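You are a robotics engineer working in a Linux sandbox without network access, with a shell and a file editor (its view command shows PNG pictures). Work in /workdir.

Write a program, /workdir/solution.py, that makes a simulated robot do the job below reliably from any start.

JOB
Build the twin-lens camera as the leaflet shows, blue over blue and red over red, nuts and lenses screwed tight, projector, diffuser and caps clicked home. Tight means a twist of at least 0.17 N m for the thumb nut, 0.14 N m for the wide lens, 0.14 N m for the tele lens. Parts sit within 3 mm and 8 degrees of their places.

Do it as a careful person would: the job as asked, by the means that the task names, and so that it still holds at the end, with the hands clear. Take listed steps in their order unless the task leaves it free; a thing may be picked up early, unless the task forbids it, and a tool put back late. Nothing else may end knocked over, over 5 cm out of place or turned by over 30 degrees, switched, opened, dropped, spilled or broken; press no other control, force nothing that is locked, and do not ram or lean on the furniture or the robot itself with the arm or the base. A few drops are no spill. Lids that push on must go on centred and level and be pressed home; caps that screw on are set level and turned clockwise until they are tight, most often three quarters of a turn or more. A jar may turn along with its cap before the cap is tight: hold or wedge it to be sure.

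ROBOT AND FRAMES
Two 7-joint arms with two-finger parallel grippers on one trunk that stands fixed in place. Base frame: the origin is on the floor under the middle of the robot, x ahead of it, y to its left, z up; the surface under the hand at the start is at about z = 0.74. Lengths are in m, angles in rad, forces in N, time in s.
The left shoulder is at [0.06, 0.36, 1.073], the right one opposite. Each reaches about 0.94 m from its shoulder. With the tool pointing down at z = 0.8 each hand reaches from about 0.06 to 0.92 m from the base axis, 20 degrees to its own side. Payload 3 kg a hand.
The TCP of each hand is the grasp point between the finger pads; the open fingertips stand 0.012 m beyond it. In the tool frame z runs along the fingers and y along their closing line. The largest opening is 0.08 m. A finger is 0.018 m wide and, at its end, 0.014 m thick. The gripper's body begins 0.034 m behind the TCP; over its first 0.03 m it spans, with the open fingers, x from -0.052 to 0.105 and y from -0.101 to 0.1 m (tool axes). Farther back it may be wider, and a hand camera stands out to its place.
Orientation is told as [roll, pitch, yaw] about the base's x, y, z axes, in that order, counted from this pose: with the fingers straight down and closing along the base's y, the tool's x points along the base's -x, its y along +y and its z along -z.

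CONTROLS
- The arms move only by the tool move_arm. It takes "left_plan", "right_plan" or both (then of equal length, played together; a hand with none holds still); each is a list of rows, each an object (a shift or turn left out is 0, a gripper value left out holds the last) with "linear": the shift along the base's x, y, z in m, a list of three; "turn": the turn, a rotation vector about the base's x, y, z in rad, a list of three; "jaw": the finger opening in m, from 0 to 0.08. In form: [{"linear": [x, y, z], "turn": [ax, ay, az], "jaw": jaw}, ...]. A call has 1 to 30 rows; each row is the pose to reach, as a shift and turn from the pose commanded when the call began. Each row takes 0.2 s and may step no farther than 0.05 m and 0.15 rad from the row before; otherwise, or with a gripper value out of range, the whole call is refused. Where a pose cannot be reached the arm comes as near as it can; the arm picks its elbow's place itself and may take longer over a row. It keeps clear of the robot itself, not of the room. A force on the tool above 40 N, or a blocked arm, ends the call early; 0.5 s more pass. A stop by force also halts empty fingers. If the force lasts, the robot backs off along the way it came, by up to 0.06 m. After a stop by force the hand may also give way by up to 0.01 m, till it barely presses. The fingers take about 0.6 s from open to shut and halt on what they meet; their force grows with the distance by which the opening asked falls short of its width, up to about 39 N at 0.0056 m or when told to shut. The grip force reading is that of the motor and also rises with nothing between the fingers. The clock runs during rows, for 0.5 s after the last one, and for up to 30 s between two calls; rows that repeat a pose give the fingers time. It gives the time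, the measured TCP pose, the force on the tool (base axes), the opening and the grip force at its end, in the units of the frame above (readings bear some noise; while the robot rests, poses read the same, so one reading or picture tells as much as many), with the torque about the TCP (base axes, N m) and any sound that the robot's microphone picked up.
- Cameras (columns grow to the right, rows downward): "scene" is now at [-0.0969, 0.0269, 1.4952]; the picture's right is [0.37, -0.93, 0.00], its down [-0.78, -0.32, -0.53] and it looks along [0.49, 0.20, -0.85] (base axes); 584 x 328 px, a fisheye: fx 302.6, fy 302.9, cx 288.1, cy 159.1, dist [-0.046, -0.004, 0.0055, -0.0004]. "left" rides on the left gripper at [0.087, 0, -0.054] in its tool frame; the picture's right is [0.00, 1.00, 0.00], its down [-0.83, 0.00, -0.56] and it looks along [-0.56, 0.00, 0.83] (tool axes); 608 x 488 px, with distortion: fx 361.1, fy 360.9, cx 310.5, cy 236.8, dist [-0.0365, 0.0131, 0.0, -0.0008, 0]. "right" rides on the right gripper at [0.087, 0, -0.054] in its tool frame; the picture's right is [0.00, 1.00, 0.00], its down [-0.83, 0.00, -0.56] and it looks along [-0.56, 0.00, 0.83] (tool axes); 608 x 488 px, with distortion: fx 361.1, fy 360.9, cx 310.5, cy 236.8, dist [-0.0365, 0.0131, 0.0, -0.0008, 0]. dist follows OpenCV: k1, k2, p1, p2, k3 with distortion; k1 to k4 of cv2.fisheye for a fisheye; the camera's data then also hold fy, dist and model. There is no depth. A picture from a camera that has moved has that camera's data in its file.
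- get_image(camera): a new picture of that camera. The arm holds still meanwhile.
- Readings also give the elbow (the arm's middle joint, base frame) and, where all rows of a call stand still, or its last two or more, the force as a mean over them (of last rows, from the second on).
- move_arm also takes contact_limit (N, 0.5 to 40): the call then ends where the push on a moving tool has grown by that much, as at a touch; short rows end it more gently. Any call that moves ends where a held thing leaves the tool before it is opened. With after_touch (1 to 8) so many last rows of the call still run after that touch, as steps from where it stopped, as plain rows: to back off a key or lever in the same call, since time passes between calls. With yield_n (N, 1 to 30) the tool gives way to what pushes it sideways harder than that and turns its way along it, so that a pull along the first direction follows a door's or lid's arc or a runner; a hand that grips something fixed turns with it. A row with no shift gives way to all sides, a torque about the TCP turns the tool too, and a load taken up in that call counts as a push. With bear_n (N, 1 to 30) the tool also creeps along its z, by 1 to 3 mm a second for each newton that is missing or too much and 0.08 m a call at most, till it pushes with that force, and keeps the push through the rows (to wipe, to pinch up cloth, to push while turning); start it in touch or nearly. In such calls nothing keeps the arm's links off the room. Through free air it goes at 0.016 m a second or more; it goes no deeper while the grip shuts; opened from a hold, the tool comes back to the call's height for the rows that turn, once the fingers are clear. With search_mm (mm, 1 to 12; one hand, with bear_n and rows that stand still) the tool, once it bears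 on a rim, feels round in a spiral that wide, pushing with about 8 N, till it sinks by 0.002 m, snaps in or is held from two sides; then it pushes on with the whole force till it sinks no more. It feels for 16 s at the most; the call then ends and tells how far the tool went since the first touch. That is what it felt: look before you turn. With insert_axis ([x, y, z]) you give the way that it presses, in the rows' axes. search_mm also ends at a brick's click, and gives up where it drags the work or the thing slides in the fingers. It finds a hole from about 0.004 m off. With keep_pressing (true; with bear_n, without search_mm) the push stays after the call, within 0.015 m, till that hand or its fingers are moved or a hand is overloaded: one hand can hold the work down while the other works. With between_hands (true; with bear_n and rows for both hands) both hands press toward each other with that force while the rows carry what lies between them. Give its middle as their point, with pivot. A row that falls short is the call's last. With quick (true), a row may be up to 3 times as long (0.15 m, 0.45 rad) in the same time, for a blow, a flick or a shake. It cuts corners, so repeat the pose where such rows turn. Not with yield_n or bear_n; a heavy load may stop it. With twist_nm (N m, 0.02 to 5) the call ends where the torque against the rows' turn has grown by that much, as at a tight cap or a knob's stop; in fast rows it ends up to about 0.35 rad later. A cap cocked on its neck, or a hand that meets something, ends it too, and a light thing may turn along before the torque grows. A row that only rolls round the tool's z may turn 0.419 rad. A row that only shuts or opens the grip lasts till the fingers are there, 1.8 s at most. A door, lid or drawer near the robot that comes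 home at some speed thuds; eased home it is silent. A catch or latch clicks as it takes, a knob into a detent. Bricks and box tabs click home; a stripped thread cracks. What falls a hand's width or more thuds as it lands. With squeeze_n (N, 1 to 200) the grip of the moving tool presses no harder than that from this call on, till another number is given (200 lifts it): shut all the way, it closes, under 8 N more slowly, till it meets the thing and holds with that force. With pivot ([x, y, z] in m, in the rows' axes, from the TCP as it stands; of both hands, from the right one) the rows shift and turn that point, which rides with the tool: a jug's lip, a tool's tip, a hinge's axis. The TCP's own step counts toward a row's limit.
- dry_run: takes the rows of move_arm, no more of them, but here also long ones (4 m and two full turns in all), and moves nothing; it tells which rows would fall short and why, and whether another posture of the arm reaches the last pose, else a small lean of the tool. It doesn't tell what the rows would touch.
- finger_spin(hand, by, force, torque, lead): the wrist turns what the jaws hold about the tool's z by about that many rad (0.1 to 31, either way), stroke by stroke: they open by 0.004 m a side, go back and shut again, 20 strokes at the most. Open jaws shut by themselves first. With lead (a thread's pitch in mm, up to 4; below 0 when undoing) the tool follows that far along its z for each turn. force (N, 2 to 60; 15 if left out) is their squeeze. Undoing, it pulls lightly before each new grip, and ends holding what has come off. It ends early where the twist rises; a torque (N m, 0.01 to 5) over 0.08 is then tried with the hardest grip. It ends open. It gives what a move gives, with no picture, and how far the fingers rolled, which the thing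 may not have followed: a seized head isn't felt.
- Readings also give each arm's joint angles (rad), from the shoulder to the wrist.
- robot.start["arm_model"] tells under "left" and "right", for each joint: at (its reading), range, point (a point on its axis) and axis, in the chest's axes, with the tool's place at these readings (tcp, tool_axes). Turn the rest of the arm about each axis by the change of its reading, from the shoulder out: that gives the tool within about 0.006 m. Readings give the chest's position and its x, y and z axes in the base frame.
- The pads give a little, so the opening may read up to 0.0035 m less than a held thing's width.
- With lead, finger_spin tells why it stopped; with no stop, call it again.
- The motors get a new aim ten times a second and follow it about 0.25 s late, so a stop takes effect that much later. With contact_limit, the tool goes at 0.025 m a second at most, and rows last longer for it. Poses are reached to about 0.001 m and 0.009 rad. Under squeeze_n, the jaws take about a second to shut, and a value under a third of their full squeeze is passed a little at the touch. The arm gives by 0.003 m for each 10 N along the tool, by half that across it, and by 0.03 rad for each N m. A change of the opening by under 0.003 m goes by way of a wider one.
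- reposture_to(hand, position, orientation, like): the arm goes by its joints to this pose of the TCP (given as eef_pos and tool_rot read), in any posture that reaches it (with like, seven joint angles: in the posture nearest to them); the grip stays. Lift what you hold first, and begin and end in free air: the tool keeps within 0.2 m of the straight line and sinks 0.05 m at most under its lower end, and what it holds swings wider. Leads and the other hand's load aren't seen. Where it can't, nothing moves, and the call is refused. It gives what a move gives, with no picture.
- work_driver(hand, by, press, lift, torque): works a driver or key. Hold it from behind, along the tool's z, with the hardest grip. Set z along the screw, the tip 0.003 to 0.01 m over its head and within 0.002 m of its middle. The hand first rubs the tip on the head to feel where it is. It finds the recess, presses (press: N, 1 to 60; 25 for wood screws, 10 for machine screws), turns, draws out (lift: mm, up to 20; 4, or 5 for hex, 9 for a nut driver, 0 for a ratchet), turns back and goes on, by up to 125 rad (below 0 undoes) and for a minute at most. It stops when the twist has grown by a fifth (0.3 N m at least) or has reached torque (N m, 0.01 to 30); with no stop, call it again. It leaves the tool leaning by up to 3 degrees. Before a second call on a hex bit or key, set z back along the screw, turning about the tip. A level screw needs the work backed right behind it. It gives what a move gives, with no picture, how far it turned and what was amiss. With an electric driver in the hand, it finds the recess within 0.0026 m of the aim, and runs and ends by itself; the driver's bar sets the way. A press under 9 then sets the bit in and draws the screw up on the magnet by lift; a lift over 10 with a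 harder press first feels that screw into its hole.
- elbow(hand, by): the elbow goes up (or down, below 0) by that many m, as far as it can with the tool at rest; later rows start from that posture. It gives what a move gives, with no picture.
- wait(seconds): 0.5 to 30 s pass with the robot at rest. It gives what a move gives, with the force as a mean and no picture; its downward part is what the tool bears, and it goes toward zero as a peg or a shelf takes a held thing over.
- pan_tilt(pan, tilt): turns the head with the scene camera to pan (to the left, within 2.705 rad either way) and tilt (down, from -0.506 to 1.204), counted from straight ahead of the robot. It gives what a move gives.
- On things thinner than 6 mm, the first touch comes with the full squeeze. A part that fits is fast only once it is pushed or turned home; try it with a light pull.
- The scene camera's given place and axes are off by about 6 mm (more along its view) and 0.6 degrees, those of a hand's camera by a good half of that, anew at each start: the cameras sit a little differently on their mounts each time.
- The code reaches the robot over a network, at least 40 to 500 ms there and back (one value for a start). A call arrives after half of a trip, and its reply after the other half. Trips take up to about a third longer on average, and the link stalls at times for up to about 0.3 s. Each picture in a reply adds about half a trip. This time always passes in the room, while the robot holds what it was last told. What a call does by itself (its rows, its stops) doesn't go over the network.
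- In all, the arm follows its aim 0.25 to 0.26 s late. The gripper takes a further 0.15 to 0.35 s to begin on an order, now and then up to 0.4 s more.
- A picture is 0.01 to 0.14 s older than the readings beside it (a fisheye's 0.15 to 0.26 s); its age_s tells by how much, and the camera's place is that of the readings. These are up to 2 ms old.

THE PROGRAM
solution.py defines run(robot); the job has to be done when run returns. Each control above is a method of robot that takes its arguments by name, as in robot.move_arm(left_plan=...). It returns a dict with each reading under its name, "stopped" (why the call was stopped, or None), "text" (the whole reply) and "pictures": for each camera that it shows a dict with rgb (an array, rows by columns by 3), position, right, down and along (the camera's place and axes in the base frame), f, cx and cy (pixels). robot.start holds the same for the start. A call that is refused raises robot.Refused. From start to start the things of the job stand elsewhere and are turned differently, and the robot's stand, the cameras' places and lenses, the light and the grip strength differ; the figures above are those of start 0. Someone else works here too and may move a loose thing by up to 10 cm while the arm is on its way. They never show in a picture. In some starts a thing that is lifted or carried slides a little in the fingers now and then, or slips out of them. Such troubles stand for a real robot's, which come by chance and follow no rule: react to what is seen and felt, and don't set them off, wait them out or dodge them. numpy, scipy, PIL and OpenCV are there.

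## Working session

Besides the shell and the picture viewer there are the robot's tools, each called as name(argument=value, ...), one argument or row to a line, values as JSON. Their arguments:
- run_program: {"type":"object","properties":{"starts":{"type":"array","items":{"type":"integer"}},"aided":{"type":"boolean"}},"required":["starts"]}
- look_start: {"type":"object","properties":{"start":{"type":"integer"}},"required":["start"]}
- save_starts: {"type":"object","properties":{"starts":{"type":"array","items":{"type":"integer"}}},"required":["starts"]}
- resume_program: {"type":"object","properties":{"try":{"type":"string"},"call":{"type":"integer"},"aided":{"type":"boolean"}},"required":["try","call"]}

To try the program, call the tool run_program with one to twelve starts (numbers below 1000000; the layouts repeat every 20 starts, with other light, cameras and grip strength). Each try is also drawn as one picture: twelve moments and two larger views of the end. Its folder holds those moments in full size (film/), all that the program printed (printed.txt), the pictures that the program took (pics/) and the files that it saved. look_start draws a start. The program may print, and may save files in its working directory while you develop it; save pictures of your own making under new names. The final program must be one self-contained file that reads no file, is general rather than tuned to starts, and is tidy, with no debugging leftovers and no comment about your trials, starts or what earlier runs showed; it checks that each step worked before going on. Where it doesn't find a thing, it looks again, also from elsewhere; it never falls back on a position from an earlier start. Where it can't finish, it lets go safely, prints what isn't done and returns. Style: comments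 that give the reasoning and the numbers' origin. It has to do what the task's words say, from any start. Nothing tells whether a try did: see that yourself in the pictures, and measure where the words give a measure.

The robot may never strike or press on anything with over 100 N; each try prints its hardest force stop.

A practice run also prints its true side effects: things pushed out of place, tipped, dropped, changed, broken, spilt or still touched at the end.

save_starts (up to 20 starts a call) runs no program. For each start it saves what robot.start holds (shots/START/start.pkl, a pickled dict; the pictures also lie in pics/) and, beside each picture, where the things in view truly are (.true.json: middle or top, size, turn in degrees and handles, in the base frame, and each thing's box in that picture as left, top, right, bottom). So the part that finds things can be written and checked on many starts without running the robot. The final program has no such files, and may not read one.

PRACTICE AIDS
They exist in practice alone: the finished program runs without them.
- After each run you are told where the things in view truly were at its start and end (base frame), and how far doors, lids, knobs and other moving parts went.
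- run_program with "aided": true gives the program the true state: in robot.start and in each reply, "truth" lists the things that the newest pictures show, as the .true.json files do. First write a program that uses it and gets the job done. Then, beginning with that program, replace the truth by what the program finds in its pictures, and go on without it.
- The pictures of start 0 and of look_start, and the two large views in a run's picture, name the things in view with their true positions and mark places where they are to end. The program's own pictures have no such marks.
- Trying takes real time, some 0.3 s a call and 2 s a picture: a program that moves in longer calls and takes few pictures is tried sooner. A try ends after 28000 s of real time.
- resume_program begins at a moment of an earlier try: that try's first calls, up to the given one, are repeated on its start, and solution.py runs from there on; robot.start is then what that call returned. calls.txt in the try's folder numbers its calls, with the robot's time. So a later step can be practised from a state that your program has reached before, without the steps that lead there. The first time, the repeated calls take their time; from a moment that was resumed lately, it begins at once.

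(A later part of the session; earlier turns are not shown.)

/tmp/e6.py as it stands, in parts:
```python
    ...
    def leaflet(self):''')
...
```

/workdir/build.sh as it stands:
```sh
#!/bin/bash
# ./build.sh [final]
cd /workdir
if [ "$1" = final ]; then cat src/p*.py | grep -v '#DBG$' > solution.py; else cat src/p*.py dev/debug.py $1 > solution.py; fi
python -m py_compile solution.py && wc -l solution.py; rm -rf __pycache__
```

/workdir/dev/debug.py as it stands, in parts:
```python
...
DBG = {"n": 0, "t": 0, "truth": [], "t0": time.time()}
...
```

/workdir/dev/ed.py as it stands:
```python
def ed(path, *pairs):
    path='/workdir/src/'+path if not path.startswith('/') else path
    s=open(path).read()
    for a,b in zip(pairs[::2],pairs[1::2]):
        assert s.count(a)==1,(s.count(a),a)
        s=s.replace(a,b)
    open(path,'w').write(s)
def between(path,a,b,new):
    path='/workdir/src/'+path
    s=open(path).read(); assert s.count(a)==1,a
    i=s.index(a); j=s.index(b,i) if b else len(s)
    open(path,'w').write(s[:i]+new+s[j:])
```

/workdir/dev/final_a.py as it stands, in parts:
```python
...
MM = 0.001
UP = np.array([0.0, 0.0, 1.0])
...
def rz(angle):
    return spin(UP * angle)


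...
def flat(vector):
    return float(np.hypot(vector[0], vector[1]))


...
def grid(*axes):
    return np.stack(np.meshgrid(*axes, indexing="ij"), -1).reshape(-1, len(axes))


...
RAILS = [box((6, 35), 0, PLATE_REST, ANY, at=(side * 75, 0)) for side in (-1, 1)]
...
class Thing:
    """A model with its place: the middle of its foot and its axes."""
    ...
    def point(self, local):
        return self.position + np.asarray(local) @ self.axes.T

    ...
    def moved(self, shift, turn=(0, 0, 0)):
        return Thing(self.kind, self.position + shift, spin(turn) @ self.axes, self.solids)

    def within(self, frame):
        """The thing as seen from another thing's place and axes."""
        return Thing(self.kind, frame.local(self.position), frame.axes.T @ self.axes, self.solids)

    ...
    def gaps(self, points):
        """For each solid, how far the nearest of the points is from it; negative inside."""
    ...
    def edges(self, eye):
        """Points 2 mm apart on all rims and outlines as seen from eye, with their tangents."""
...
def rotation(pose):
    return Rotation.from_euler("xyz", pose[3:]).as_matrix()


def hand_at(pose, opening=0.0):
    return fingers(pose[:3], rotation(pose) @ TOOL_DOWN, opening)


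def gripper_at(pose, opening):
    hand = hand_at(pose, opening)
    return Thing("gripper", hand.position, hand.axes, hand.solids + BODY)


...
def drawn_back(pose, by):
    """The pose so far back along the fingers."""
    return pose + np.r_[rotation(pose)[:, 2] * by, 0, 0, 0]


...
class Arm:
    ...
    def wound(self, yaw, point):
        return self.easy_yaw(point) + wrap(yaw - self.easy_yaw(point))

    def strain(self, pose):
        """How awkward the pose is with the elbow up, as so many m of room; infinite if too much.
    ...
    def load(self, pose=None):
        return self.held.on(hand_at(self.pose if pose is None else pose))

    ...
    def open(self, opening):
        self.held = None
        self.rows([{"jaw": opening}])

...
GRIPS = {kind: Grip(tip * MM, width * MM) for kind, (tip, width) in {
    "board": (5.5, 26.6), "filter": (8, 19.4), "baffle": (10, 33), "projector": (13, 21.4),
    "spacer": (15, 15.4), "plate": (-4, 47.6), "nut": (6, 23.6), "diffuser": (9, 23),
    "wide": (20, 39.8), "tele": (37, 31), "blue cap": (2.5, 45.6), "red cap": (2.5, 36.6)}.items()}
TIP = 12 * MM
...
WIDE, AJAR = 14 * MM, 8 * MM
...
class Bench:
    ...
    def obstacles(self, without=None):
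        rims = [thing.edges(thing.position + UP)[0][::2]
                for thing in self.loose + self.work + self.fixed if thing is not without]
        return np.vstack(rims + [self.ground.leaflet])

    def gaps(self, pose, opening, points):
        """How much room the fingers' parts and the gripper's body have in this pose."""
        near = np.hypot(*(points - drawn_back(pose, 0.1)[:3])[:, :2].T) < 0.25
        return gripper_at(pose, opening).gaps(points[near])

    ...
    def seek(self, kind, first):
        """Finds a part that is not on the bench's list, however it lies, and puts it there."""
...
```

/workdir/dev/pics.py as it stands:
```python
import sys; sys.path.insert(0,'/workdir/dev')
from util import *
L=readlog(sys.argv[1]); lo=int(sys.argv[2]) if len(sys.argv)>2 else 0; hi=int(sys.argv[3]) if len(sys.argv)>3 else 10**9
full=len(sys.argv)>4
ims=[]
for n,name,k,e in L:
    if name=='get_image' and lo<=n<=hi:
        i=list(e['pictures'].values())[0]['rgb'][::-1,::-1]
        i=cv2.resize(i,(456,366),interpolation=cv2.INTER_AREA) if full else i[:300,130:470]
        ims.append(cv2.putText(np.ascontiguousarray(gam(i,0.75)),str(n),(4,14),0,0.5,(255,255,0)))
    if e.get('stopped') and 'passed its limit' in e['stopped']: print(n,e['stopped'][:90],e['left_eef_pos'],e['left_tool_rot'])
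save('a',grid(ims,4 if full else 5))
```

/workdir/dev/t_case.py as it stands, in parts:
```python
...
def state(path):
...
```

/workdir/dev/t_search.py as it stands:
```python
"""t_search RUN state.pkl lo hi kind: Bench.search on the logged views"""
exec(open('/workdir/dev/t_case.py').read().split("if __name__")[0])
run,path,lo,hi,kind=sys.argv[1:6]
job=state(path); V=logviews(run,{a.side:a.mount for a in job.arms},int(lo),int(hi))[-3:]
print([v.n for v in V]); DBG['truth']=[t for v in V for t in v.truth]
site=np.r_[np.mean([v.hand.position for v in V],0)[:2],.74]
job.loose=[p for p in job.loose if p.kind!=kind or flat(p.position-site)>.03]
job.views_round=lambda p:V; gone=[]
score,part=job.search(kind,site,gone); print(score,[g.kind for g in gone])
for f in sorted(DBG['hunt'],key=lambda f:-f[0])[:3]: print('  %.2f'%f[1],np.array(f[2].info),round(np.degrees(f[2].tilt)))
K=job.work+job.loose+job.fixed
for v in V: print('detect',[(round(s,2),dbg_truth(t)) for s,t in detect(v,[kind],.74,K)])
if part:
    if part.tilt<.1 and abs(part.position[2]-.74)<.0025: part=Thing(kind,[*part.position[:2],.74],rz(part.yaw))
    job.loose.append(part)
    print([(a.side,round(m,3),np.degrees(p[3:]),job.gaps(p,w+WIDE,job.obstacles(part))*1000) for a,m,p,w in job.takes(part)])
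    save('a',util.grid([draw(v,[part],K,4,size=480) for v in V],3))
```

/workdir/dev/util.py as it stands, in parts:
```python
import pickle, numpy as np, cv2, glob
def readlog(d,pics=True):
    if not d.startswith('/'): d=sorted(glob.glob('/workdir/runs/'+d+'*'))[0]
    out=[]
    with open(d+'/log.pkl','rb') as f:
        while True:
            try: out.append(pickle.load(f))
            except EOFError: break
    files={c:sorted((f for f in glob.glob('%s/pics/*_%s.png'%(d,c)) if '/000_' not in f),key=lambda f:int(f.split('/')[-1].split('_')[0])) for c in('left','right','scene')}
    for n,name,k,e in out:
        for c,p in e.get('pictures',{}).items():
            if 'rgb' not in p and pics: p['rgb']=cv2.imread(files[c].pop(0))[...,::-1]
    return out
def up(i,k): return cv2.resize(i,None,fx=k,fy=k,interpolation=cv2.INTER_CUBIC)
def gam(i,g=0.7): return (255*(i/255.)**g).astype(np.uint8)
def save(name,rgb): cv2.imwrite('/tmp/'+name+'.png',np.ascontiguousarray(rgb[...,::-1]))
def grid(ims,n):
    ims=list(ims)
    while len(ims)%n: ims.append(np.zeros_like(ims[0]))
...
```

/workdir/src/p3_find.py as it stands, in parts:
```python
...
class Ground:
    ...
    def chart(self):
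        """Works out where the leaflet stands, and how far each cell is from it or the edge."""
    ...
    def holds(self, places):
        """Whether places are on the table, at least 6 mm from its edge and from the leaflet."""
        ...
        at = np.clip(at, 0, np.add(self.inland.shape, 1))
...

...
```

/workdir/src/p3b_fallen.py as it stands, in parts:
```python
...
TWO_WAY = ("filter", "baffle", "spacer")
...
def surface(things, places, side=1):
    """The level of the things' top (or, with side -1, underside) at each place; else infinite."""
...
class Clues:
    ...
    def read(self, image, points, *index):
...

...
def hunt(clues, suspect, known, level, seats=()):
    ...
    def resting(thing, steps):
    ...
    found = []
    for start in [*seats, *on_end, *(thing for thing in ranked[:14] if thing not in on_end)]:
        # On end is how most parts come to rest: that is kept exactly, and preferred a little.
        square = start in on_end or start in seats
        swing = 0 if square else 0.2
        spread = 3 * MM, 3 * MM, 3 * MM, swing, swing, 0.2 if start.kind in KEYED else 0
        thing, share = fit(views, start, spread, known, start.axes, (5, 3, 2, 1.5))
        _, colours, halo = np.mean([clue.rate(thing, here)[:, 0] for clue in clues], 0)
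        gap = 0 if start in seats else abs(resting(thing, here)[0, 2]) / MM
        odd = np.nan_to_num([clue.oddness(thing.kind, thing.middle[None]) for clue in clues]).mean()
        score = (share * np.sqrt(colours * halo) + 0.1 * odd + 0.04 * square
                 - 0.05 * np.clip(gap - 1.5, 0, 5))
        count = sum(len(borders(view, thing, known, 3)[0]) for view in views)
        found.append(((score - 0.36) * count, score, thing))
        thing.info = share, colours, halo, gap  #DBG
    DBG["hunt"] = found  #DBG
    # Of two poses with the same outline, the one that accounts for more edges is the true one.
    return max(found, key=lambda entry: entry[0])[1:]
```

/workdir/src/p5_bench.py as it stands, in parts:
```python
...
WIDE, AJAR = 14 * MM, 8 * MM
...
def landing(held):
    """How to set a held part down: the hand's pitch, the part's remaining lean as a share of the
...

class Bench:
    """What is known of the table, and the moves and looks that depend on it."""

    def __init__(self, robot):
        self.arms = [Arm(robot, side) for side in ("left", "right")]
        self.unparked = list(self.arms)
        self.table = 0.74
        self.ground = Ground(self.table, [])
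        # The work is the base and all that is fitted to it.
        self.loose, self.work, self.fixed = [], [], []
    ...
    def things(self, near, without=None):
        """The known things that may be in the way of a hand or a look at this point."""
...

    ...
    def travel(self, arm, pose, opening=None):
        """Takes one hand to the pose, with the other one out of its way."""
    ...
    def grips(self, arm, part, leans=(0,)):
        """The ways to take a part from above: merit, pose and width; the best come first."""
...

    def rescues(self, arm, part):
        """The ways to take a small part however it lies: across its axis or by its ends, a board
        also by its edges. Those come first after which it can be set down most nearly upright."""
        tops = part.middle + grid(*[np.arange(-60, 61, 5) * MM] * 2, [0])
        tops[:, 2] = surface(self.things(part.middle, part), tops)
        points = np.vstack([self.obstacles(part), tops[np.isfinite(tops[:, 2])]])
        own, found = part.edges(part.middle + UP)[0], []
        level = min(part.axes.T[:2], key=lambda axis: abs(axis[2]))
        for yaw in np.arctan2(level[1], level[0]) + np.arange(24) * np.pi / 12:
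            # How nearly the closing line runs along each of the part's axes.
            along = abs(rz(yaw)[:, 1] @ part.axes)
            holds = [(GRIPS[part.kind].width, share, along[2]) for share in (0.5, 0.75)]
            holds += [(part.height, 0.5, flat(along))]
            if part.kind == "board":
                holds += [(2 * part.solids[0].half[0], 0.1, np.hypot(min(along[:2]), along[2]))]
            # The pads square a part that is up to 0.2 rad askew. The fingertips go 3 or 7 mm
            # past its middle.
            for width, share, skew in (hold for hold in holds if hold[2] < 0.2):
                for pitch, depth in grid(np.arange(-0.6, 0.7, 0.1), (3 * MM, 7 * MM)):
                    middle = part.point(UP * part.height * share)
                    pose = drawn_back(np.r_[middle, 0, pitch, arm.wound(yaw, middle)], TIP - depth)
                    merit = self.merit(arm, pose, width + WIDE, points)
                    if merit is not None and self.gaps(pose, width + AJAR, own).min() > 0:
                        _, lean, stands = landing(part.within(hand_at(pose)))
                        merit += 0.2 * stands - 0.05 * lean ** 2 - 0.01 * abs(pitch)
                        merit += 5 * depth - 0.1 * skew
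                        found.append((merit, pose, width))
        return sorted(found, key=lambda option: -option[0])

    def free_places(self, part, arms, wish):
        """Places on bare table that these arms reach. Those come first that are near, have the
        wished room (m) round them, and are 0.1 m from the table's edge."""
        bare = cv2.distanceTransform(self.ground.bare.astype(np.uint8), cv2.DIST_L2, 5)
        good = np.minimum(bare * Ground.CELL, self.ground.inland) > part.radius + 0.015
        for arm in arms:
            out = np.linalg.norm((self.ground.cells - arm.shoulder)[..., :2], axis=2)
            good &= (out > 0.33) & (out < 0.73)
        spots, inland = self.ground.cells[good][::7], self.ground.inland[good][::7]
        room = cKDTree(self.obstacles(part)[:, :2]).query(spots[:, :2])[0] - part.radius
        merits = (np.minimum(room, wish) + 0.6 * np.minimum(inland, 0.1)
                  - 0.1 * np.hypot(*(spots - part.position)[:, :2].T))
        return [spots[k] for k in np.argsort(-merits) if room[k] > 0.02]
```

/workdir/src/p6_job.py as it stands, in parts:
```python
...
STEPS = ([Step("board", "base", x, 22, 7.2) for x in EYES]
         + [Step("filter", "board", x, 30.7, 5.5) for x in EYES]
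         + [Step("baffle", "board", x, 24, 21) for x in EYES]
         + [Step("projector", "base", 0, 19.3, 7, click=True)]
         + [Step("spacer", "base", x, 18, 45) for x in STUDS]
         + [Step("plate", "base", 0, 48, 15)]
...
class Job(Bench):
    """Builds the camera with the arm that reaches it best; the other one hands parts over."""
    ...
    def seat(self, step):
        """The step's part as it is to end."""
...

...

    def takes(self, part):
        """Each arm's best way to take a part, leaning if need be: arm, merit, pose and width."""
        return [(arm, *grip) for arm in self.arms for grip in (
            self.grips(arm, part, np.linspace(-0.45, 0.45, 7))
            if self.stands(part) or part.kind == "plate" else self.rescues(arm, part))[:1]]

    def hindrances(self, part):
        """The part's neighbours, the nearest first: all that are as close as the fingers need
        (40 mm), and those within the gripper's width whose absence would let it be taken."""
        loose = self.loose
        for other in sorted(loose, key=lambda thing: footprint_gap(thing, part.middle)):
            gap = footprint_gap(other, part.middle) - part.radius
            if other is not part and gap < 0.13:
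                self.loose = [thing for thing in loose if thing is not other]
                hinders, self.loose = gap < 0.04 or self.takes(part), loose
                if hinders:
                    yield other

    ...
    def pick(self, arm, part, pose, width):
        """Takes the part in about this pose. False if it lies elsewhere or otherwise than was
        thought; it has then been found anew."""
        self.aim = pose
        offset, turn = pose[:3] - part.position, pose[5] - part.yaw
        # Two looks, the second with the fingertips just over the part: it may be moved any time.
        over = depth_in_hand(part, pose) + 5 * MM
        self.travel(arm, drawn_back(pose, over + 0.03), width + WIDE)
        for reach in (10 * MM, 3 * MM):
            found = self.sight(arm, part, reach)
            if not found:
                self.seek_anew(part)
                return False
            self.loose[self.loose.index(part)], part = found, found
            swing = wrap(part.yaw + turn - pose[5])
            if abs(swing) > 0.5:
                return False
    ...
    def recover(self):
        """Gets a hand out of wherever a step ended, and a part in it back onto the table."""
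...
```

View /tmp/a.png

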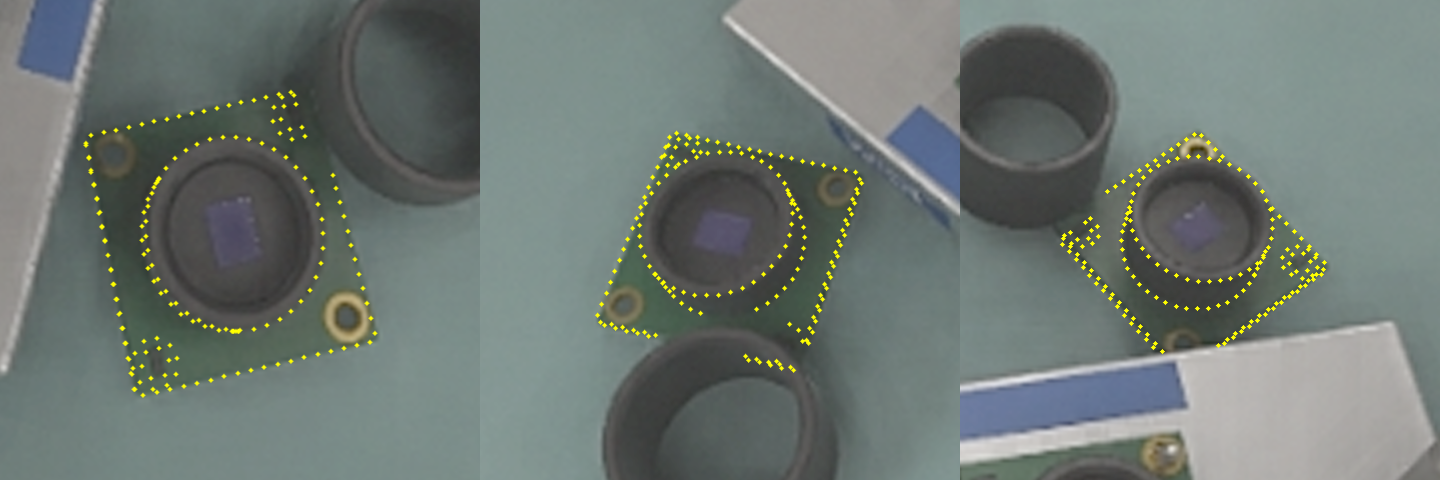

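```bash
cd /workdir/dev && cat > e1.py <<'E'
from ed import *
ed('/workdir/src/p3b_fallen.py','''        gap = 0 if start in seats else abs(resting(thing, here)[0, 2]) / MM
''','''        # It has to rest on something. The table will do: a thing in the way may have been pushed.
        gap = min(abs(resting(thing, here)[0, 2]), abs(thing.bottom - level)) / MM
''','''- 0.05 * np.clip(gap - 1.5, 0, 5))''','''- 0.05 * np.clip(gap - 1.5, 0, 5) * (start not in seats))''')
ed('/workdir/src/p6_job.py','np.linspace(-0.45, 0.45, 7)','np.linspace(-0.6, 0.6, 9)')
E
./py e1.py; rm e1.py; ./py t_search.py 041_start169 /tmp/res169.pkl 356 367 filter; ./py t_search.py 041_start161 /tmp/res161.pkl 153 166 board; cat t_hunt.py | head -50
```

```text
[356, 361, 367]
[0 0s] seek filter [808. 262.] 0.86 [815.7  260.81 747.31] 3 T[ 0.3   0.19 -0.31]
0.862384661887548 []
  0.86 [0.89 0.87 1.   0.06] 3
  0.88 [0.92 0.85 1.   0.09] 3
  0.86 [0.89 0.86 1.   0.17] 4
detect [(0.94, 'T[0.37 0.33 0.  ]')]
detect [(0.92, 'T[ 0.27 -0.29  0.  ]')]
detect [(1.0, 'T[0.17 0.15 0.  ]')]
[]
[157, 160, 164]
[0 0s]   work [-0.09 -0.09  0.  ] 0.0022 0.9 0.93 T[ 0.13 -0.33 -0.15]yaw-0
[0 0s] seek board [512. 134.] 0.71 [509.47 134.34 746.91] 0 T[ 0.53 -0.34  0.09]yaw-0
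0.707318682305974 []
  0.71 [0.74 0.69 0.98 0.09] 0
  0.59 [0.64 0.73 0.98 0.53] 3
  0.41 [0.41 0.65 0.88 0.13] 0
detect []
detect [(0.86, 'T[ 0.38 -0.    0.  ]yaw-0')]
detect []
[]
from drops import *
import time,vis,copy
D=load_drops(os.environ.get('RUNS','025_*'))
def ground_of(run,mounts):
    c='/tmp/ground2_%s.pkl'%run
    if not os.path.exists(c):
        pickle.dump(Ground(.74,logviews(run,mounts,0,60)).__dict__,open(c,'wb'))
    g=Ground.__new__(Ground); g.__dict__=pickle.load(open(c,'rb')); return g
LUMA,CHROMA=float(os.environ.get('L',1)),float(os.environ.get('C',1))
def boost(v):
    m=v.rgb.mean(2,keepdims=True); v.rgb=(m*LUMA+cv2.GaussianBlur(v.rgb-m,(0,0),float(os.environ.get('B',0.01)))*CHROMA).astype(np.float32); return v
def one(i,kind,V,K,t,g,at):
    t0=time.time()
    C=[Clues(boost(v),K,g) for v in V]
    S=suspects(C,kind,K,g.around(at,.15)); d=[flat(s.position-t['centre'])*1000 for s in S]
    k=int(np.argmin(d)) if S else -1
    line='%2d %-9s %3d rank %d/%d d %2.0f sh %.2f '%(i,kind,t['tilt'],k,len(S),d[k],S[k].sh)
    hunt(C,S[k],K,.74); F=[f[1:] for f in sorted(DBG["hunt"],key=lambda f:-f[0])]
    good=lambda f: np.linalg.norm(f[-1].middle-t['centre'])<.003 and min(abs(np.degrees(f[-1].tilt)-t['tilt']),abs(180-np.degrees(f[-1].tilt)-t['tilt']) if kind in TWO_WAY else 99)<12
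    s=lambda f:'%.2f (%.2f %.2f %.2f %.1f) t%.0f e%.1f'%(f[0],*f[1].info,np.degrees(f[-1].tilt),1000*np.linalg.norm(f[-1].middle-t['centre']))
    G=[f for f in F if good(f)]; B=[f for f in F if not good(f)]
    line+='%2.0fs %s %s | bad: %s'%(time.time()-t0,'OK' if good(F[0]) else 'XX',s(G[0]) if G else None,s(B[0]) if B else None)
    if os.environ.get('OTHER'): line+=' others '+' '.join('%.2f'%hunt(C,o,K,.74)[0] for o in [o for o,e in zip(S,d) if e>25][:2])
    print(line,flush=True)
idx=[int(a) for a in sys.argv[1:]] or [i for i in range(len(D)) if i not in (8,10,17,34)]+[100,101,102,103]
for i in idx:
    if i<100:
        x=D[i]; one(i,x['kind'],views_of(x),known_of(x),truth_of(x),ground_of(x['run'],x['mounts']),x['at'])
    else:
        M={'left':np.array([-3.5,-40.2,-101.9,-1.9,-6.1,3.9])/1000,'right':np.array([-1.9,-42.1,-94.1,-4.7,-4.7,-0.7])/1000}
        lo,hi,at=((630,640,(.400,.422)),(712,722,(.388,.434)),(1049,1059,(.384,.438)),(1100,1111,(.384,.438)))[i-100]
        V=logviews('029_start137',M,lo,hi)[-3:]; at=np.r_[at,.74]
        t=min((t for v in V for t in v.truth if t['name']=='spacer'),key=lambda t:flat(at-t['centre']))
        one(i,'spacer',V,[],t,ground_of('029_start137',M),at)
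```

```bash
cd /workdir/dev && cat > /tmp/t2.py <<'E'
exec(open('/workdir/dev/t_case.py').read().split("if __name__")[0])
job=state('/tmp/res169.pkl'); part=Thing('filter',[.816,.261,.74]); arm=job.arms[0]; P=job.obstacles(); grip=GRIPS['filter']
print(job.ground.leaflet[[0,1680]])
for yaw in np.radians(np.arange(0,360,15)):
    row=[]
    for lean in np.linspace(-.9,.9,13):
        position = part.point([0, 0, grip.tip + TIP + 9 * MM * abs(lean)])
        roll,pitch,y=Rotation.from_euler("yz", (lean, yaw)).as_euler('xyz')
        pose = np.r_[position, roll, pitch, arm.wound(y, position)]
        s=max(arm.strain(pose), arm.strain(drawn_back(pose, 0.06)))
        row.append('%4.0f%s'%(job.gaps(pose,grip.width+WIDE,P).min()*1000,'x' if np.isinf(s) else ('b' if gripper_at(pose,.04).bottom<.7395 else ' ')))
    print('%4d'%round(np.degrees(yaw)),''.join(row))
E
./py /tmp/t2.py
```

```text
[[ 0.74 -0.19  0.74]
 [ 0.74  0.23  0.74]]
   0  -20b -20b -20b -22  -31  -45  -63  -72x -73x -71x -46x -39x -22x
  15  -19b -22b -22b -29  -41  -53  -68  -68x -63x -59x -40x -32x -21x
  30  -22b -22b -29b -39  -50  -59  -65  -65x -56x -48x -32x -22x -16x
  45  -30x -35x -40b -47  -54  -65  -65  -60x -46x -34x -22x -10x  -3x
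  60  -51x -50x -52b -57  -61  -68  -68  -53  -39x -23x -15x -10x  -6x
  75  -72x -70x -69x -68  -69  -71  -62  -44  -26  -19x -19x -15x  -5x
  90  -75x -74x -73x -75x -74x -72  -52  -31  -20  -20  -20  -15   -4x
 105  -72x -74x -72x -74x -74x -72x -49x -30x -19x -19x -19x -14x  -6x
 120  -52x -62x -73x -74x -75x -70x -49x -30x -19x -19x -19x -13x  -5x
 135  -35x -46x -59x -75x -74x -70x -50x -33x -19x -19x -17x -11x  -4x
 150  -28x -45x -54x -74x -73x -73x -53x -36x -22x -17x -15x -10x  -6x
 165  -26x -44x -52x -75x -73x -72x -57  -41  -25  -20  -20  -18  -16x
 180  -22x -39x -46x -71x -73x -72x -63  -45  -31  -22  -20  -20  -20 
 195  -21x -32x -40x -59x -63x -68x -68  -53  -41  -29  -22  -22  -19 
 210  -16x -22x -32x -48x -56x -65x -65  -59  -50  -39  -29  -22  -22 
 225   -3x -10x -22x -34x -46x -60x -65  -65  -54  -47  -40  -35  -30 
 240    5x   3x -12x -23x -39x -53  -68  -68  -61  -57  -52  -50  -51 
 255   10x   7x   1x -12x -26  -44  -62  -71  -69  -68  -69  -70  -72x
 270   12x  11b   5b  -1  -15  -31  -52  -72  -74  -75x -73x -74x -75x
 285    7b   6b   1b  -4  -13  -30  -49  -72  -74x -74x -72x -74x -72x
 300    3b   4b  -0b  -5  -15  -30  -49  -70x -75x -74x -73x -62x -52x
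 315   -1b  -1b  -5b -10  -18  -33  -50  -70x -74x -75x -59x -46x -35x
 330   -6b -10b -15b -17  -22  -36  -53  -73x -73x -74x -54x -45x -28x
 345  -16b -18b -20b -20  -25  -41  -57  -72x -73x -75x -52x -44x -26x
```

```bash
cd /workdir && grep -n "INJECTED" runs/041_start160/printed.txt | tail -3; tail -52 runs/041_start160/printed.txt | cut -c1-170 | head -34; echo; tail -75 runs/041_start168/printed.txt | cut -c1-150 | grep -n -A12 INJECTED | tail -16; grep -n "INJECTED" runs/041_start168/printed.txt | tail -2
```

```text
69:[209 326s] INJECTED at row 10 of 14
78:[237 380s] INJECTED at row 13 of 15
[184 289s]   touch 3.8  T[0.  0.4 0.5]
[185 296s]   STOP stopped in row 2 (left hand): it sank and bears again, or is held from two sides; the commanded pose is now the measured one [439.9 392.  791.4   1.   -
[185 296s]   search 0.4  T[-0.1 -0.2 -0.1]tilt1
[189 300s]   work [1.4 0.1 0. ] -0.0151 0.71 0.87 T[ 0.2  0.4 -0.1]yaw-0
[189 300s]   confirm filter [-1.3 -0.9  0. ] 0.0 0.71 0.97 T[-0.3  0.2  0.3] T[-1.6 -0.7  0.3]
[189 300s] == filter 50
[192 305s]   pick filter [-0.8  0.6  0. ] 0.95 T[-0.  -0.3  0. ]
[195 308s]   pick filter [-0.1  0.   0. ] 0.95 T[ 0.1 -0.3  0. ]
[206 319s]   pick filter [0.1 0.5 0. ] 0.97 T[0.  0.2 0. ]
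[206 319s]   held [ 0.4  0.1 20. ] 0.0182 T[0.  0.2 0. ]
[209 326s] INJECTED at row 10 of 14
[209 326s]   STOP injected slip [458.8 295.2 819.7  -0.2   0.  -54.2]
filter: the filter left the fingers
[221 348s]   work [ 0.3 -0.1  0. ] -0.0008 0.77 0.92 T[-0.1  0.5 -0.1]yaw-0
[221 348s] seek filter [508. 314.] 0.84 [513.3 313.5 747. ] 2 T[-0.3  0.5 -0. ]
[226 364s]   pick filter [-0.1  0.2  0. ] 0.95 T[-0.   0.4  0. ]
[229 367s]   pick filter [ 0.1 -0.   0. ] 0.97 T[-0.1  0.4  0. ]
[234 372s]   pick filter [-0.   0.2  0. ] 0.97 T[-0.  -0.7  0. ]
[234 372s]   held [-0.2  0.  20.1] 0.0187 T[-0.  -0.7  0. ]
[237 380s] INJECTED at row 13 of 15
[237 380s]   STOP injected slip [458.  294.8 821.6   0.   -0.1 -82.8]
filter: the filter left the fingers
[249 402s]   work [-0.1  0.2  0. ] 0.0001 0.79 0.89 T[ 0.   0.3 -0.1]yaw-0
[249 402s] seek filter [460. 298.] 0.74 [459.3 295.8 782.5] 93 T[-0.3  0.2 -1.5]tilt90
[249 402s]   shift left filter 93 [   0.   -28.6 -125.6] 19.400000000000002 [48.7 30.2  1. ]
[253 416s]   pick filter [-0.3  0.3  0. ] 0.47 T[-0.  -0.2 -1.5]tilt90
[256 418s]   pick filter [0.1 0.  0. ] 0.4 T[-0.2 -0.2 -1.5]tilt90
filter: the filter is not well between the fingers
[277 454s]   unwind left -0.42 -> -0.044 [-0.2  0.1  0.2  1.   0.   3. ]
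[279 455s]   work [ 0.1 -0.1  0. ] -0.0007 0.74 0.87 T[-0.1  0.3 -0.1]yaw-0
[279 455s] seek filter [460. 298.] 0.72 [458.9 296.8 782. ] 90 T[ 0.1 -0.8 -1. ]tilt90
[279 455s]   shift left filter 90 [ 0.  34.4 53.8] 19.400000000000002 [-27.5  54.8   1. ]
[284 475s]   pick filter [ 0.1 -0.1  0. ] 0.94 T[ 0.  -0.7 -1. ]tilt90
[287 478s]   pick filter [ 0.  -0.1  0. ] 0.73 T[ 0.  -0.6 -1. ]tilt90

24:[426 732s] INJECTED at row 14 of 17
25-[426 732s]   STOP injected slip [555.2 142.2 854.1   0.3  -0.3 -74.4]
26-spacer: the spacer left the fingers
27-[433 745s]   unwind left -0.38 -> 0.035 [ 0.1 -0.1  0.   1.   1.  -4. ]
28-[438 756s]   unwind left 0.4 -> 0.016 [ 0.1  0.1 -0.4  1.  -2.   3. ]
29-[440 757s]   work [ 0.  -0.6  0. ] -0.0004 0.86 0.9 T[ 0.5  0.8 -0.1]yaw0
30-[440 757s] seek spacer [544. 126.] 0.97 [543.3 136.3 765.7] 89 T[-0.3 -0.3  0.3]tilt90
31-[440 757s]   drag right spacer [-37.   15.3   0. ] [  0.  -11.5  45. ]
32-[448 787s]   unwind right -0.43 -> -0.108 [-0.2  0.1  0.3 -2.   4.   3. ]
33-[458 808s]   work [-0.  0.  0.] 0.0005 0.81 0.91 T[ 0.6  0.8 -0.1]yaw0
34-[458 808s] seek spacer [544. 126.] 0.94 [543.2 136.7 765.7] 90 T[-0.2  0.3  0.3]tilt90
35-[458 808s]   drag right spacer [-37.   15.3   0. ] [  0.  -11.5  45. ]
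36-[474 855s]   unwind left 0.42 -> 0.119 [0.4 0.1 0.4 0.  0.  4. ]
108:[308 522s] INJECTED at row 0 of 4
154:[426 732s] INJECTED at row 14 of 17
```

```bash
cd /workdir/dev && ./py pics.py 041_start160 249 296 && cp /tmp/a.png /tmp/b.png && ./py pics.py 041_start168 428 450; ./py - <<'E'
from util import *
for n,name,k,e in readlog('041_start160',False):
    if 256<=n<=266 or 287<=n<=296:
        print(n,name,{a:b for a,b in k.items() if 'plan' not in a},e.get('left_eef_pos'),e.get('left_opening'),e.get('left_ft_force'),(e.get('stopped') or '')[:40],[(t['centre'],t['tilt']) for t in e.get('truth') or [] if t['name']=='filter cell' and t['centre'][1]<.33])
E
```

```text
256 get_image {'camera': 'left'} None None None  [([0.459, 0.296, 0.781], 90)]
257 move_arm {} [0.4692, 0.3102, 0.8053] 0.0336 [-0.6, -0.2, -0.3]  [([0.459, 0.296, 0.781], 90)]
258 move_arm {} [0.4684, 0.3086, 0.8076] 0.0336 [0.4, -0.5, 0.1]  [([0.459, 0.296, 0.781], 90)]
259 move_arm {} [0.4695, 0.3098, 0.8062] 0.0336 [0.2, -0.2, 0.3]  [([0.459, 0.296, 0.781], 90)]
260 move_arm {} [0.4689, 0.3084, 0.8062] 0.0336 [-0.2, 0.4, 0.2]  [([0.459, 0.296, 0.781], 90)]
261 move_arm {'contact_limit': 3} [0.4632, 0.3009, 0.7869] 0.0336 [0.0, 0.6, -0.7]  [([0.459, 0.296, 0.781], 90)]
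262 move_arm {} [0.4622, 0.302, 0.787] 0.0336 [-0.3, 0.1, -0.1]  [([0.459, 0.296, 0.781], 90)]
263 move_arm {} [0.4625, 0.3004, 0.7871] 0.0336 [-0.2, 1.0, -0.4]  [([0.459, 0.296, 0.781], 90)]
264 move_arm {} [0.4622, 0.3008, 0.7858] 0.0336 [-0.3, 0.0, 0.0]  [([0.459, 0.296, 0.781], 90)]
265 move_arm {'squeeze_n': 28} [0.4622, 0.3009, 0.7858] 0.0251 [0.2, 0.0, -0.1]  [([0.459, 0.296, 0.781], 90)]
266 move_arm {} [0.4622, 0.3009, 0.7858] 0.0331 [-0.8, 0.1, -0.6]  [([0.459, 0.296, 0.781], 90)]
287 get_image {'camera': 'left'} None None None  [([0.459, 0.296, 0.781], 90)]
288 move_arm {} [0.4682, 0.3099, 0.8061] 0.0333 [0.0, -0.3, -0.5]  [([0.459, 0.296, 0.781], 90)]
289 move_arm {'contact_limit': 3} [0.4625, 0.2992, 0.7852] 0.0333 [0.4, -0.1, -0.4]  [([0.459, 0.296, 0.781], 90)]
290 move_arm {} [0.4604, 0.2985, 0.7851] 0.0333 [0.4, -0.4, -0.5]  [([0.459, 0.296, 0.781], 90)]
291 move_arm {} [0.4611, 0.2999, 0.7872] 0.0333 [-0.2, -1.0, -0.8]  [([0.459, 0.296, 0.781], 90)]
292 move_arm {} [0.4605, 0.2986, 0.7862] 0.0333 [0.1, 1.2, 1.1]  [([0.459, 0.296, 0.781], 90)]
293 move_arm {} [0.46, 0.2996, 0.7872] 0.0333 [0.2, 0.3, 0.6]  [([0.459, 0.296, 0.781], 90)]
294 move_arm {'squeeze_n': 28} [0.4602, 0.2995, 0.7873] 0.025 [0.3, -0.8, 1.1]  [([0.458, 0.297, 0.781], 90)]
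295 move_arm {} [0.4602, 0.2993, 0.786] 0.0329 [-0.1, 0.1, -0.3]  [([0.458, 0.296, 0.781], 90)]
296 move_arm {} [0.4816, 0.3249, 0.8355] 0.0329 [0.0, -0.2, 0.6]  [([0.458, 0.296, 0.781], 90)]
```

View /tmp/b.png

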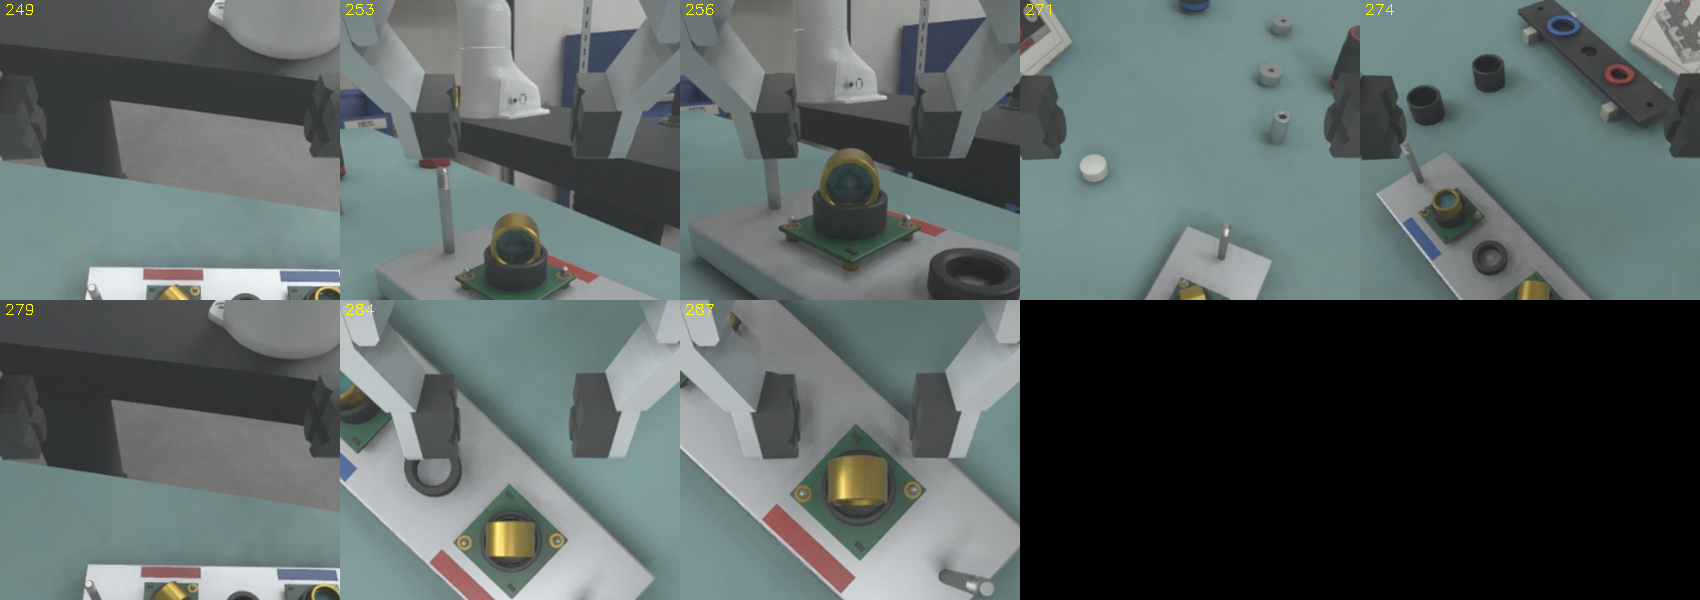

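View /tmp/a.png

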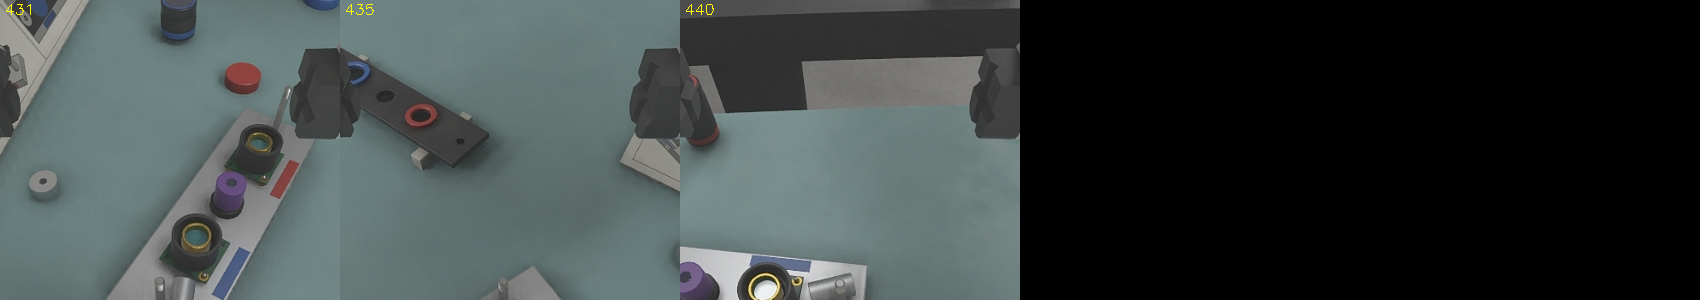

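```bash
cd /workdir/dev && (./py mkresume.py 041_start168 428 /tmp/res168.py | tail -1 &  ./py mkresume.py 041_start160 238 /tmp/res160.py | tail -1; wait); ./py t_search.py 041_start168 /tmp/res168.pkl 428 441 spacer | tail -2
```

```text
steps done 3 [None, None]
steps done 7 [None, None]
detect []
[]
```

View /tmp/a.png

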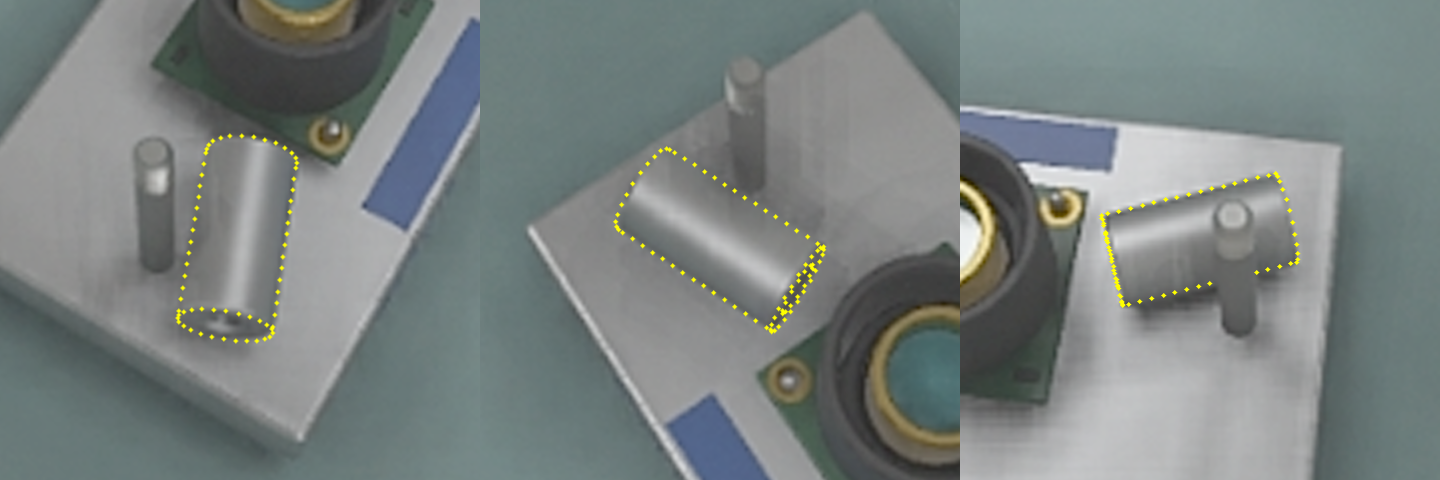

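```bash
cd /workdir/dev && cat > e1.py <<'E'
from ed import *
between('p5_bench.py','    def rescues(self, arm, part):','    def free_places','''    def rescues(self, arm, part):
        """The ways to take a small part however it lies and however it is hemmed in. Those come
        first that hold it well, and after which it can be set down most nearly upright."""
        tops = part.middle + grid(*[np.arange(-60, 61, 5) * MM] * 2, [0])
        tops[:, 2] = surface(self.things(part.middle, part), tops)
        points = np.vstack([self.obstacles(part), tops[np.isfinite(tops[:, 2])]])
        own, found = part.edges(part.middle + UP)[0], []
        # The fingertips go 3 or 7 mm past the point that is held. If nothing else fits, that
        # point may be 6 mm off their middle, which still leaves 3 mm of pad.
        for asides in ((0,), (-6 * MM, 6 * MM)):
            for yaw, point, width, flaw in holds(part):
                for pitch, depth, aside in grid(np.arange(-6, 7) / 10, (3 * MM, 7 * MM), asides):
                    pose = np.r_[point, 0, pitch, arm.wound(yaw, point)]
                    pose[:3] += rotation(pose) @ (aside, 0, TIP - depth)
                    merit = self.merit(arm, pose, width + AJAR, points)
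                    if (merit is not None and self.gaps(pose, width, points).min() > 0.5 * MM
                            and self.gaps(pose, width + AJAR, own).min() > 0):
                        _, lean, stands = landing(part.within(hand_at(pose)))
                        merit += 0.2 * stands - 0.05 * lean ** 2 - 0.01 * abs(pitch)
                        found.append((merit + 5 * depth - flaw - 40 * abs(aside), pose, width))
            if found:
                break
        return sorted(found, key=lambda option: -option[0])

''')
ed('p5_bench.py','''class Bench:
''','''def holds(part):
    """Where a part can be pinched as it lies: across its axis or by its ends, a board also by its
    edges. Each hold is the hand's yaw, a point, the width there, and what speaks against it."""
    level = min(part.axes.T[:2], key=lambda axis: abs(axis[2]))
    for yaw in np.arctan2(level[1], level[0]) + np.arange(24) * np.pi / 12:
        # How nearly the closing line runs along each of the part's axes.
        along = abs(rz(yaw)[:, 1] @ part.axes)
        # A plain tube is as wide near its ends as anywhere.
        shares = (0.1, 0.25, 0.5, 0.75, 0.9) if part.kind in TWO_WAY else (0.5, 0.75)
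        ways = [(GRIPS[part.kind].width, share, along[2]) for share in shares]
        ways += [(part.height, 0.5, flat(along))]
        if part.kind == "board":
            ways += [(2 * part.solids[0].half[0], 0.1, np.hypot(min(along[:2]), along[2]))]
        for width, share, skew in ways:
            # The pads square a part that is up to 0.2 rad askew.
            if skew < 0.2:
                flaw = 0.1 * skew + 0.1 * (part.kind in TWO_WAY and abs(share - 0.5) > 0.3)
                yield yaw, part.point(UP * part.height * share), width, flaw


class Bench:
''')
between('p6_job.py','    def takes(self, part):','    def hindrances','''    def takes(self, part):
        """Each arm's best way to take a part, leaning if need be: arm, merit, pose and width."""
        found, leans = [], np.linspace(-0.45, 0.45, 7)
        if self.stands(part) or part.kind == "plate":
            found = [(arm, *grip) for arm in self.arms for grip in self.grips(arm, part, leans)[:1]]
        if not found and part.kind != "plate":
            found = [(arm, *grip) for arm in self.arms for grip in self.rescues(arm, part)[:1]]
        return found

''')
ed('p6_job.py','''        self.travel(arm, drawn_back(pose, over + 0.03), width + WIDE)
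''','''        roomy = self.gaps(pose, width + WIDE, self.obstacles(part)).min() > 0
        self.travel(arm, drawn_back(pose, over + 0.03), width + (WIDE if roomy else AJAR))
''')
ed('/workdir/dev/t_search.py','job.gaps(p,w+WIDE,job.obstacles(part))*1000)','(part.middle-p[:3])@rotation(p)*1000,w,job.gaps(p,w+AJAR,job.obstacles(part))*1000)',"    print([(a.side","    t0=time.time(); print(*[(a.side","in job.takes(part)])","in job.takes(part)],time.time()-t0,sep='\\n')")
E
./py e1.py; rm e1.py; (./py t_search.py 041_start169 /tmp/res169.pkl 356 367 filter | tail -3; ./py t_search.py 041_start161 /tmp/res161.pkl 153 166 board | tail -3) > /tmp/o1 & ./py t_search.py 041_start168 /tmp/res168.pkl 428 441 spacer | tail -3;  ./py t_search.py 041_start160 /tmp/res160.pkl 239 250 filter | tail -3; wait; cat /tmp/o1
```

```text
('left', np.float64(0.016), array([  0.  , -11.46, -77.67]), array([ 17.79,   0.  , -11.28]), 0.0154, array([ 0.92,  2.16, 18.07,  4.36,  3.25, 10.25, 19.46, 39.25, 74.25]))
('right', np.float64(-0.168), array([  0.  ,  11.46, 102.33]), array([-17.79,  -0.  , -11.28]), 0.0154, array([ 2.16,  0.92,  4.36, 18.07,  3.25, 18.46, 11.25, 39.25, 74.25]))
2.3139188289642334
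detect []
('left', np.float64(0.374), array([   0.  ,  -11.46, -125.59]), array([ 3.46, -0.  , -9.52]), 0.0194, array([ 1.99,  1.82, 18.35, 18.35, 25.35, 32.35, 38.1 , 35.18, 69.14]))
0.9905886650085449
detect [(1.0, 'T[0.17 0.15 0.  ]')]
('left', np.float64(0.296), array([  0.  , -28.65, -83.34]), array([ -2.68,   0.  , -13.91]), 0.0194, array([13.64, 19.11, 16.18, 22.96, 17.77,  2.26, 36.44, 12.03,  8.69]))
6.752699851989746
('left', np.float64(0.4), array([ 0.  ,  0.  , 25.47]), array([ 0. ,  0. , -8.5]), 0.026600000000000002, array([ 2.9 , 17.09,  2.48, 18.43,  8.5 ,  2.06, 25.5 , 18.2 , 53.2 ]))
('right', np.float64(0.402), array([ 0.  ,  0.  , 25.47]), array([ 0. ,  0. , -8.5]), 0.026600000000000002, array([ 2.9 , 17.09,  2.48, 18.43,  8.5 ,  2.06, 25.5 , 18.2 , 53.2 ]))
2.65667462348938
```

```bash
cd /workdir/dev && cat > multi.py <<'E'
"""multi N RUN:CALL ...: one experiment that goes on for N steps from any of these moments (states in /tmp/res<start>.pkl)"""
from util import *
import sys, base64, zlib
S={}
for a in sys.argv[2:]:
    run,call=a.split(':'); e=[e for n,_,_,e in readlog(run,False) if n<=int(call) and 'time_s' in e][-1]
    S[e['time_s']]=pickle.load(open('/tmp/res%s.pkl'%run.split('start')[1],'rb')); print(a,e['time_s'])
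open('/tmp/multi.py','w').write('''
import base64, zlib
STATES = pickle.loads(zlib.decompress(base64.b64decode(%r)))
def restore(job):
    STATE = DBG["state"]
    T = lambda t: t and Thing(*t, RAILS if t[0] == "rails" else None)
    job.work, job.loose, job.fixed = ([T(t) for t in STATE[k]] for k in ("work", "loose", "fixed"))
    job.ground.__dict__.update(STATE["ground"]); job.ground.chart()
    for a, (m, tint, held, w) in zip(job.arms, STATE["arms"]): a.mount, a.tint, a.held, a.width = m, tint, T(held), w
    job.builder, job.unparked, job.troubled = job.arms[STATE["builder"]], [job.arms[k] for k in STATE["unparked"]], True
Job.prepare = restore
_run2 = _run
def _run(robot):
    DBG["state"] = STATE = STATES[min(STATES, key=lambda t: abs(t - robot.start["time_s"]))]
    robot.start = dict(robot.start); robot.start["pictures"] = {c: robot.get_image(camera=c)["pictures"][c] for c in ("left", "right")}
    del STEPS[:len(STATE["work"]) - 1]; del STEPS[%d:]
    DBG["limit"] = 700
    _run2(robot)
'''%(base64.b64encode(zlib.compress(pickle.dumps(S))).decode(),int(sys.argv[1])))
E
./py multi.py 1 041_start160:237 041_start161:152 041_start168:426 041_start169:352; cd ..; ./build.sh /tmp/multi.py; for s in 160:237 161:152 168:426 169:352; do grep -E "^ *${s#*:}[ .:]" runs/041_start${s%:*}/calls.txt | cut -c1-150; done; grep -n -A2 INJECTED runs/041_start161/printed.txt | tail -4; cd dev; ./py - <<'E'
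import pickle
for s in (160,161,168,169):
    S=pickle.load(open(f'/tmp/res{s}.pkl','rb')); print(s,[a[2] and a[2][0] for a in S['arms']],[t[0] for t in S['loose']])
E
```

```text
041_start160:237 379.6
041_start161:152 224.2
041_start168:426 732.4
041_start169:352 666.8
2075 solution.py
237 379.6 s move_arm
152 224.2 s move_arm
426 732.4 s move_arm
352 666.8 s wait
43:[152 224s] INJECTED at row 19 of 24
44-[152 224s]   STOP injected slip [545.8  74.5 845.9  -0.1  -0.1 -56.1]
45-board: the board left the fingers
160 [None, None] ['plate', 'diffuser', 'nut', 'nut', 'spacer', 'wide', 'spacer', 'baffle', 'blue cap', 'baffle', 'projector', 'tele', 'red cap']
161 [None, None] ['plate', 'nut', 'diffuser', 'spacer', 'filter', 'baffle', 'blue cap', 'wide', 'red cap', 'filter', 'spacer', 'tele', 'projector', 'baffle', 'nut']
168 [None, None] ['plate', 'nut', 'red cap', 'wide', 'diffuser', 'blue cap', 'nut', 'spacer', 'tele']
169 [None, None] ['plate', 'nut', 'spacer', 'blue cap', 'projector', 'diffuser', 'nut', 'spacer', 'red cap', 'wide', 'baffle', 'baffle', 'tele']
```

```bash
cd /workdir/dev && ./py - <<'E'
from ed import *
ed('/workdir/dev/multi.py','''True
Job.prepare''','''True
    job.recover(); job.seats = [job.seat(STEPS[0]).moved(UP * STEPS[0].thread * MM)]
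    job.seek(STEPS[0].kind, job.unparked[0].pose[:3])
Job.prepare''')
E
./py multi.py 1 041_start160:237 041_start161:152 041_start168:426 041_start169:352; cd ..; ./build.sh /tmp/multi.py
```

```text
041_start160:237 379.6
041_start161:152 224.2
041_start168:426 732.4
041_start169:352 666.8
2077 solution.py
```

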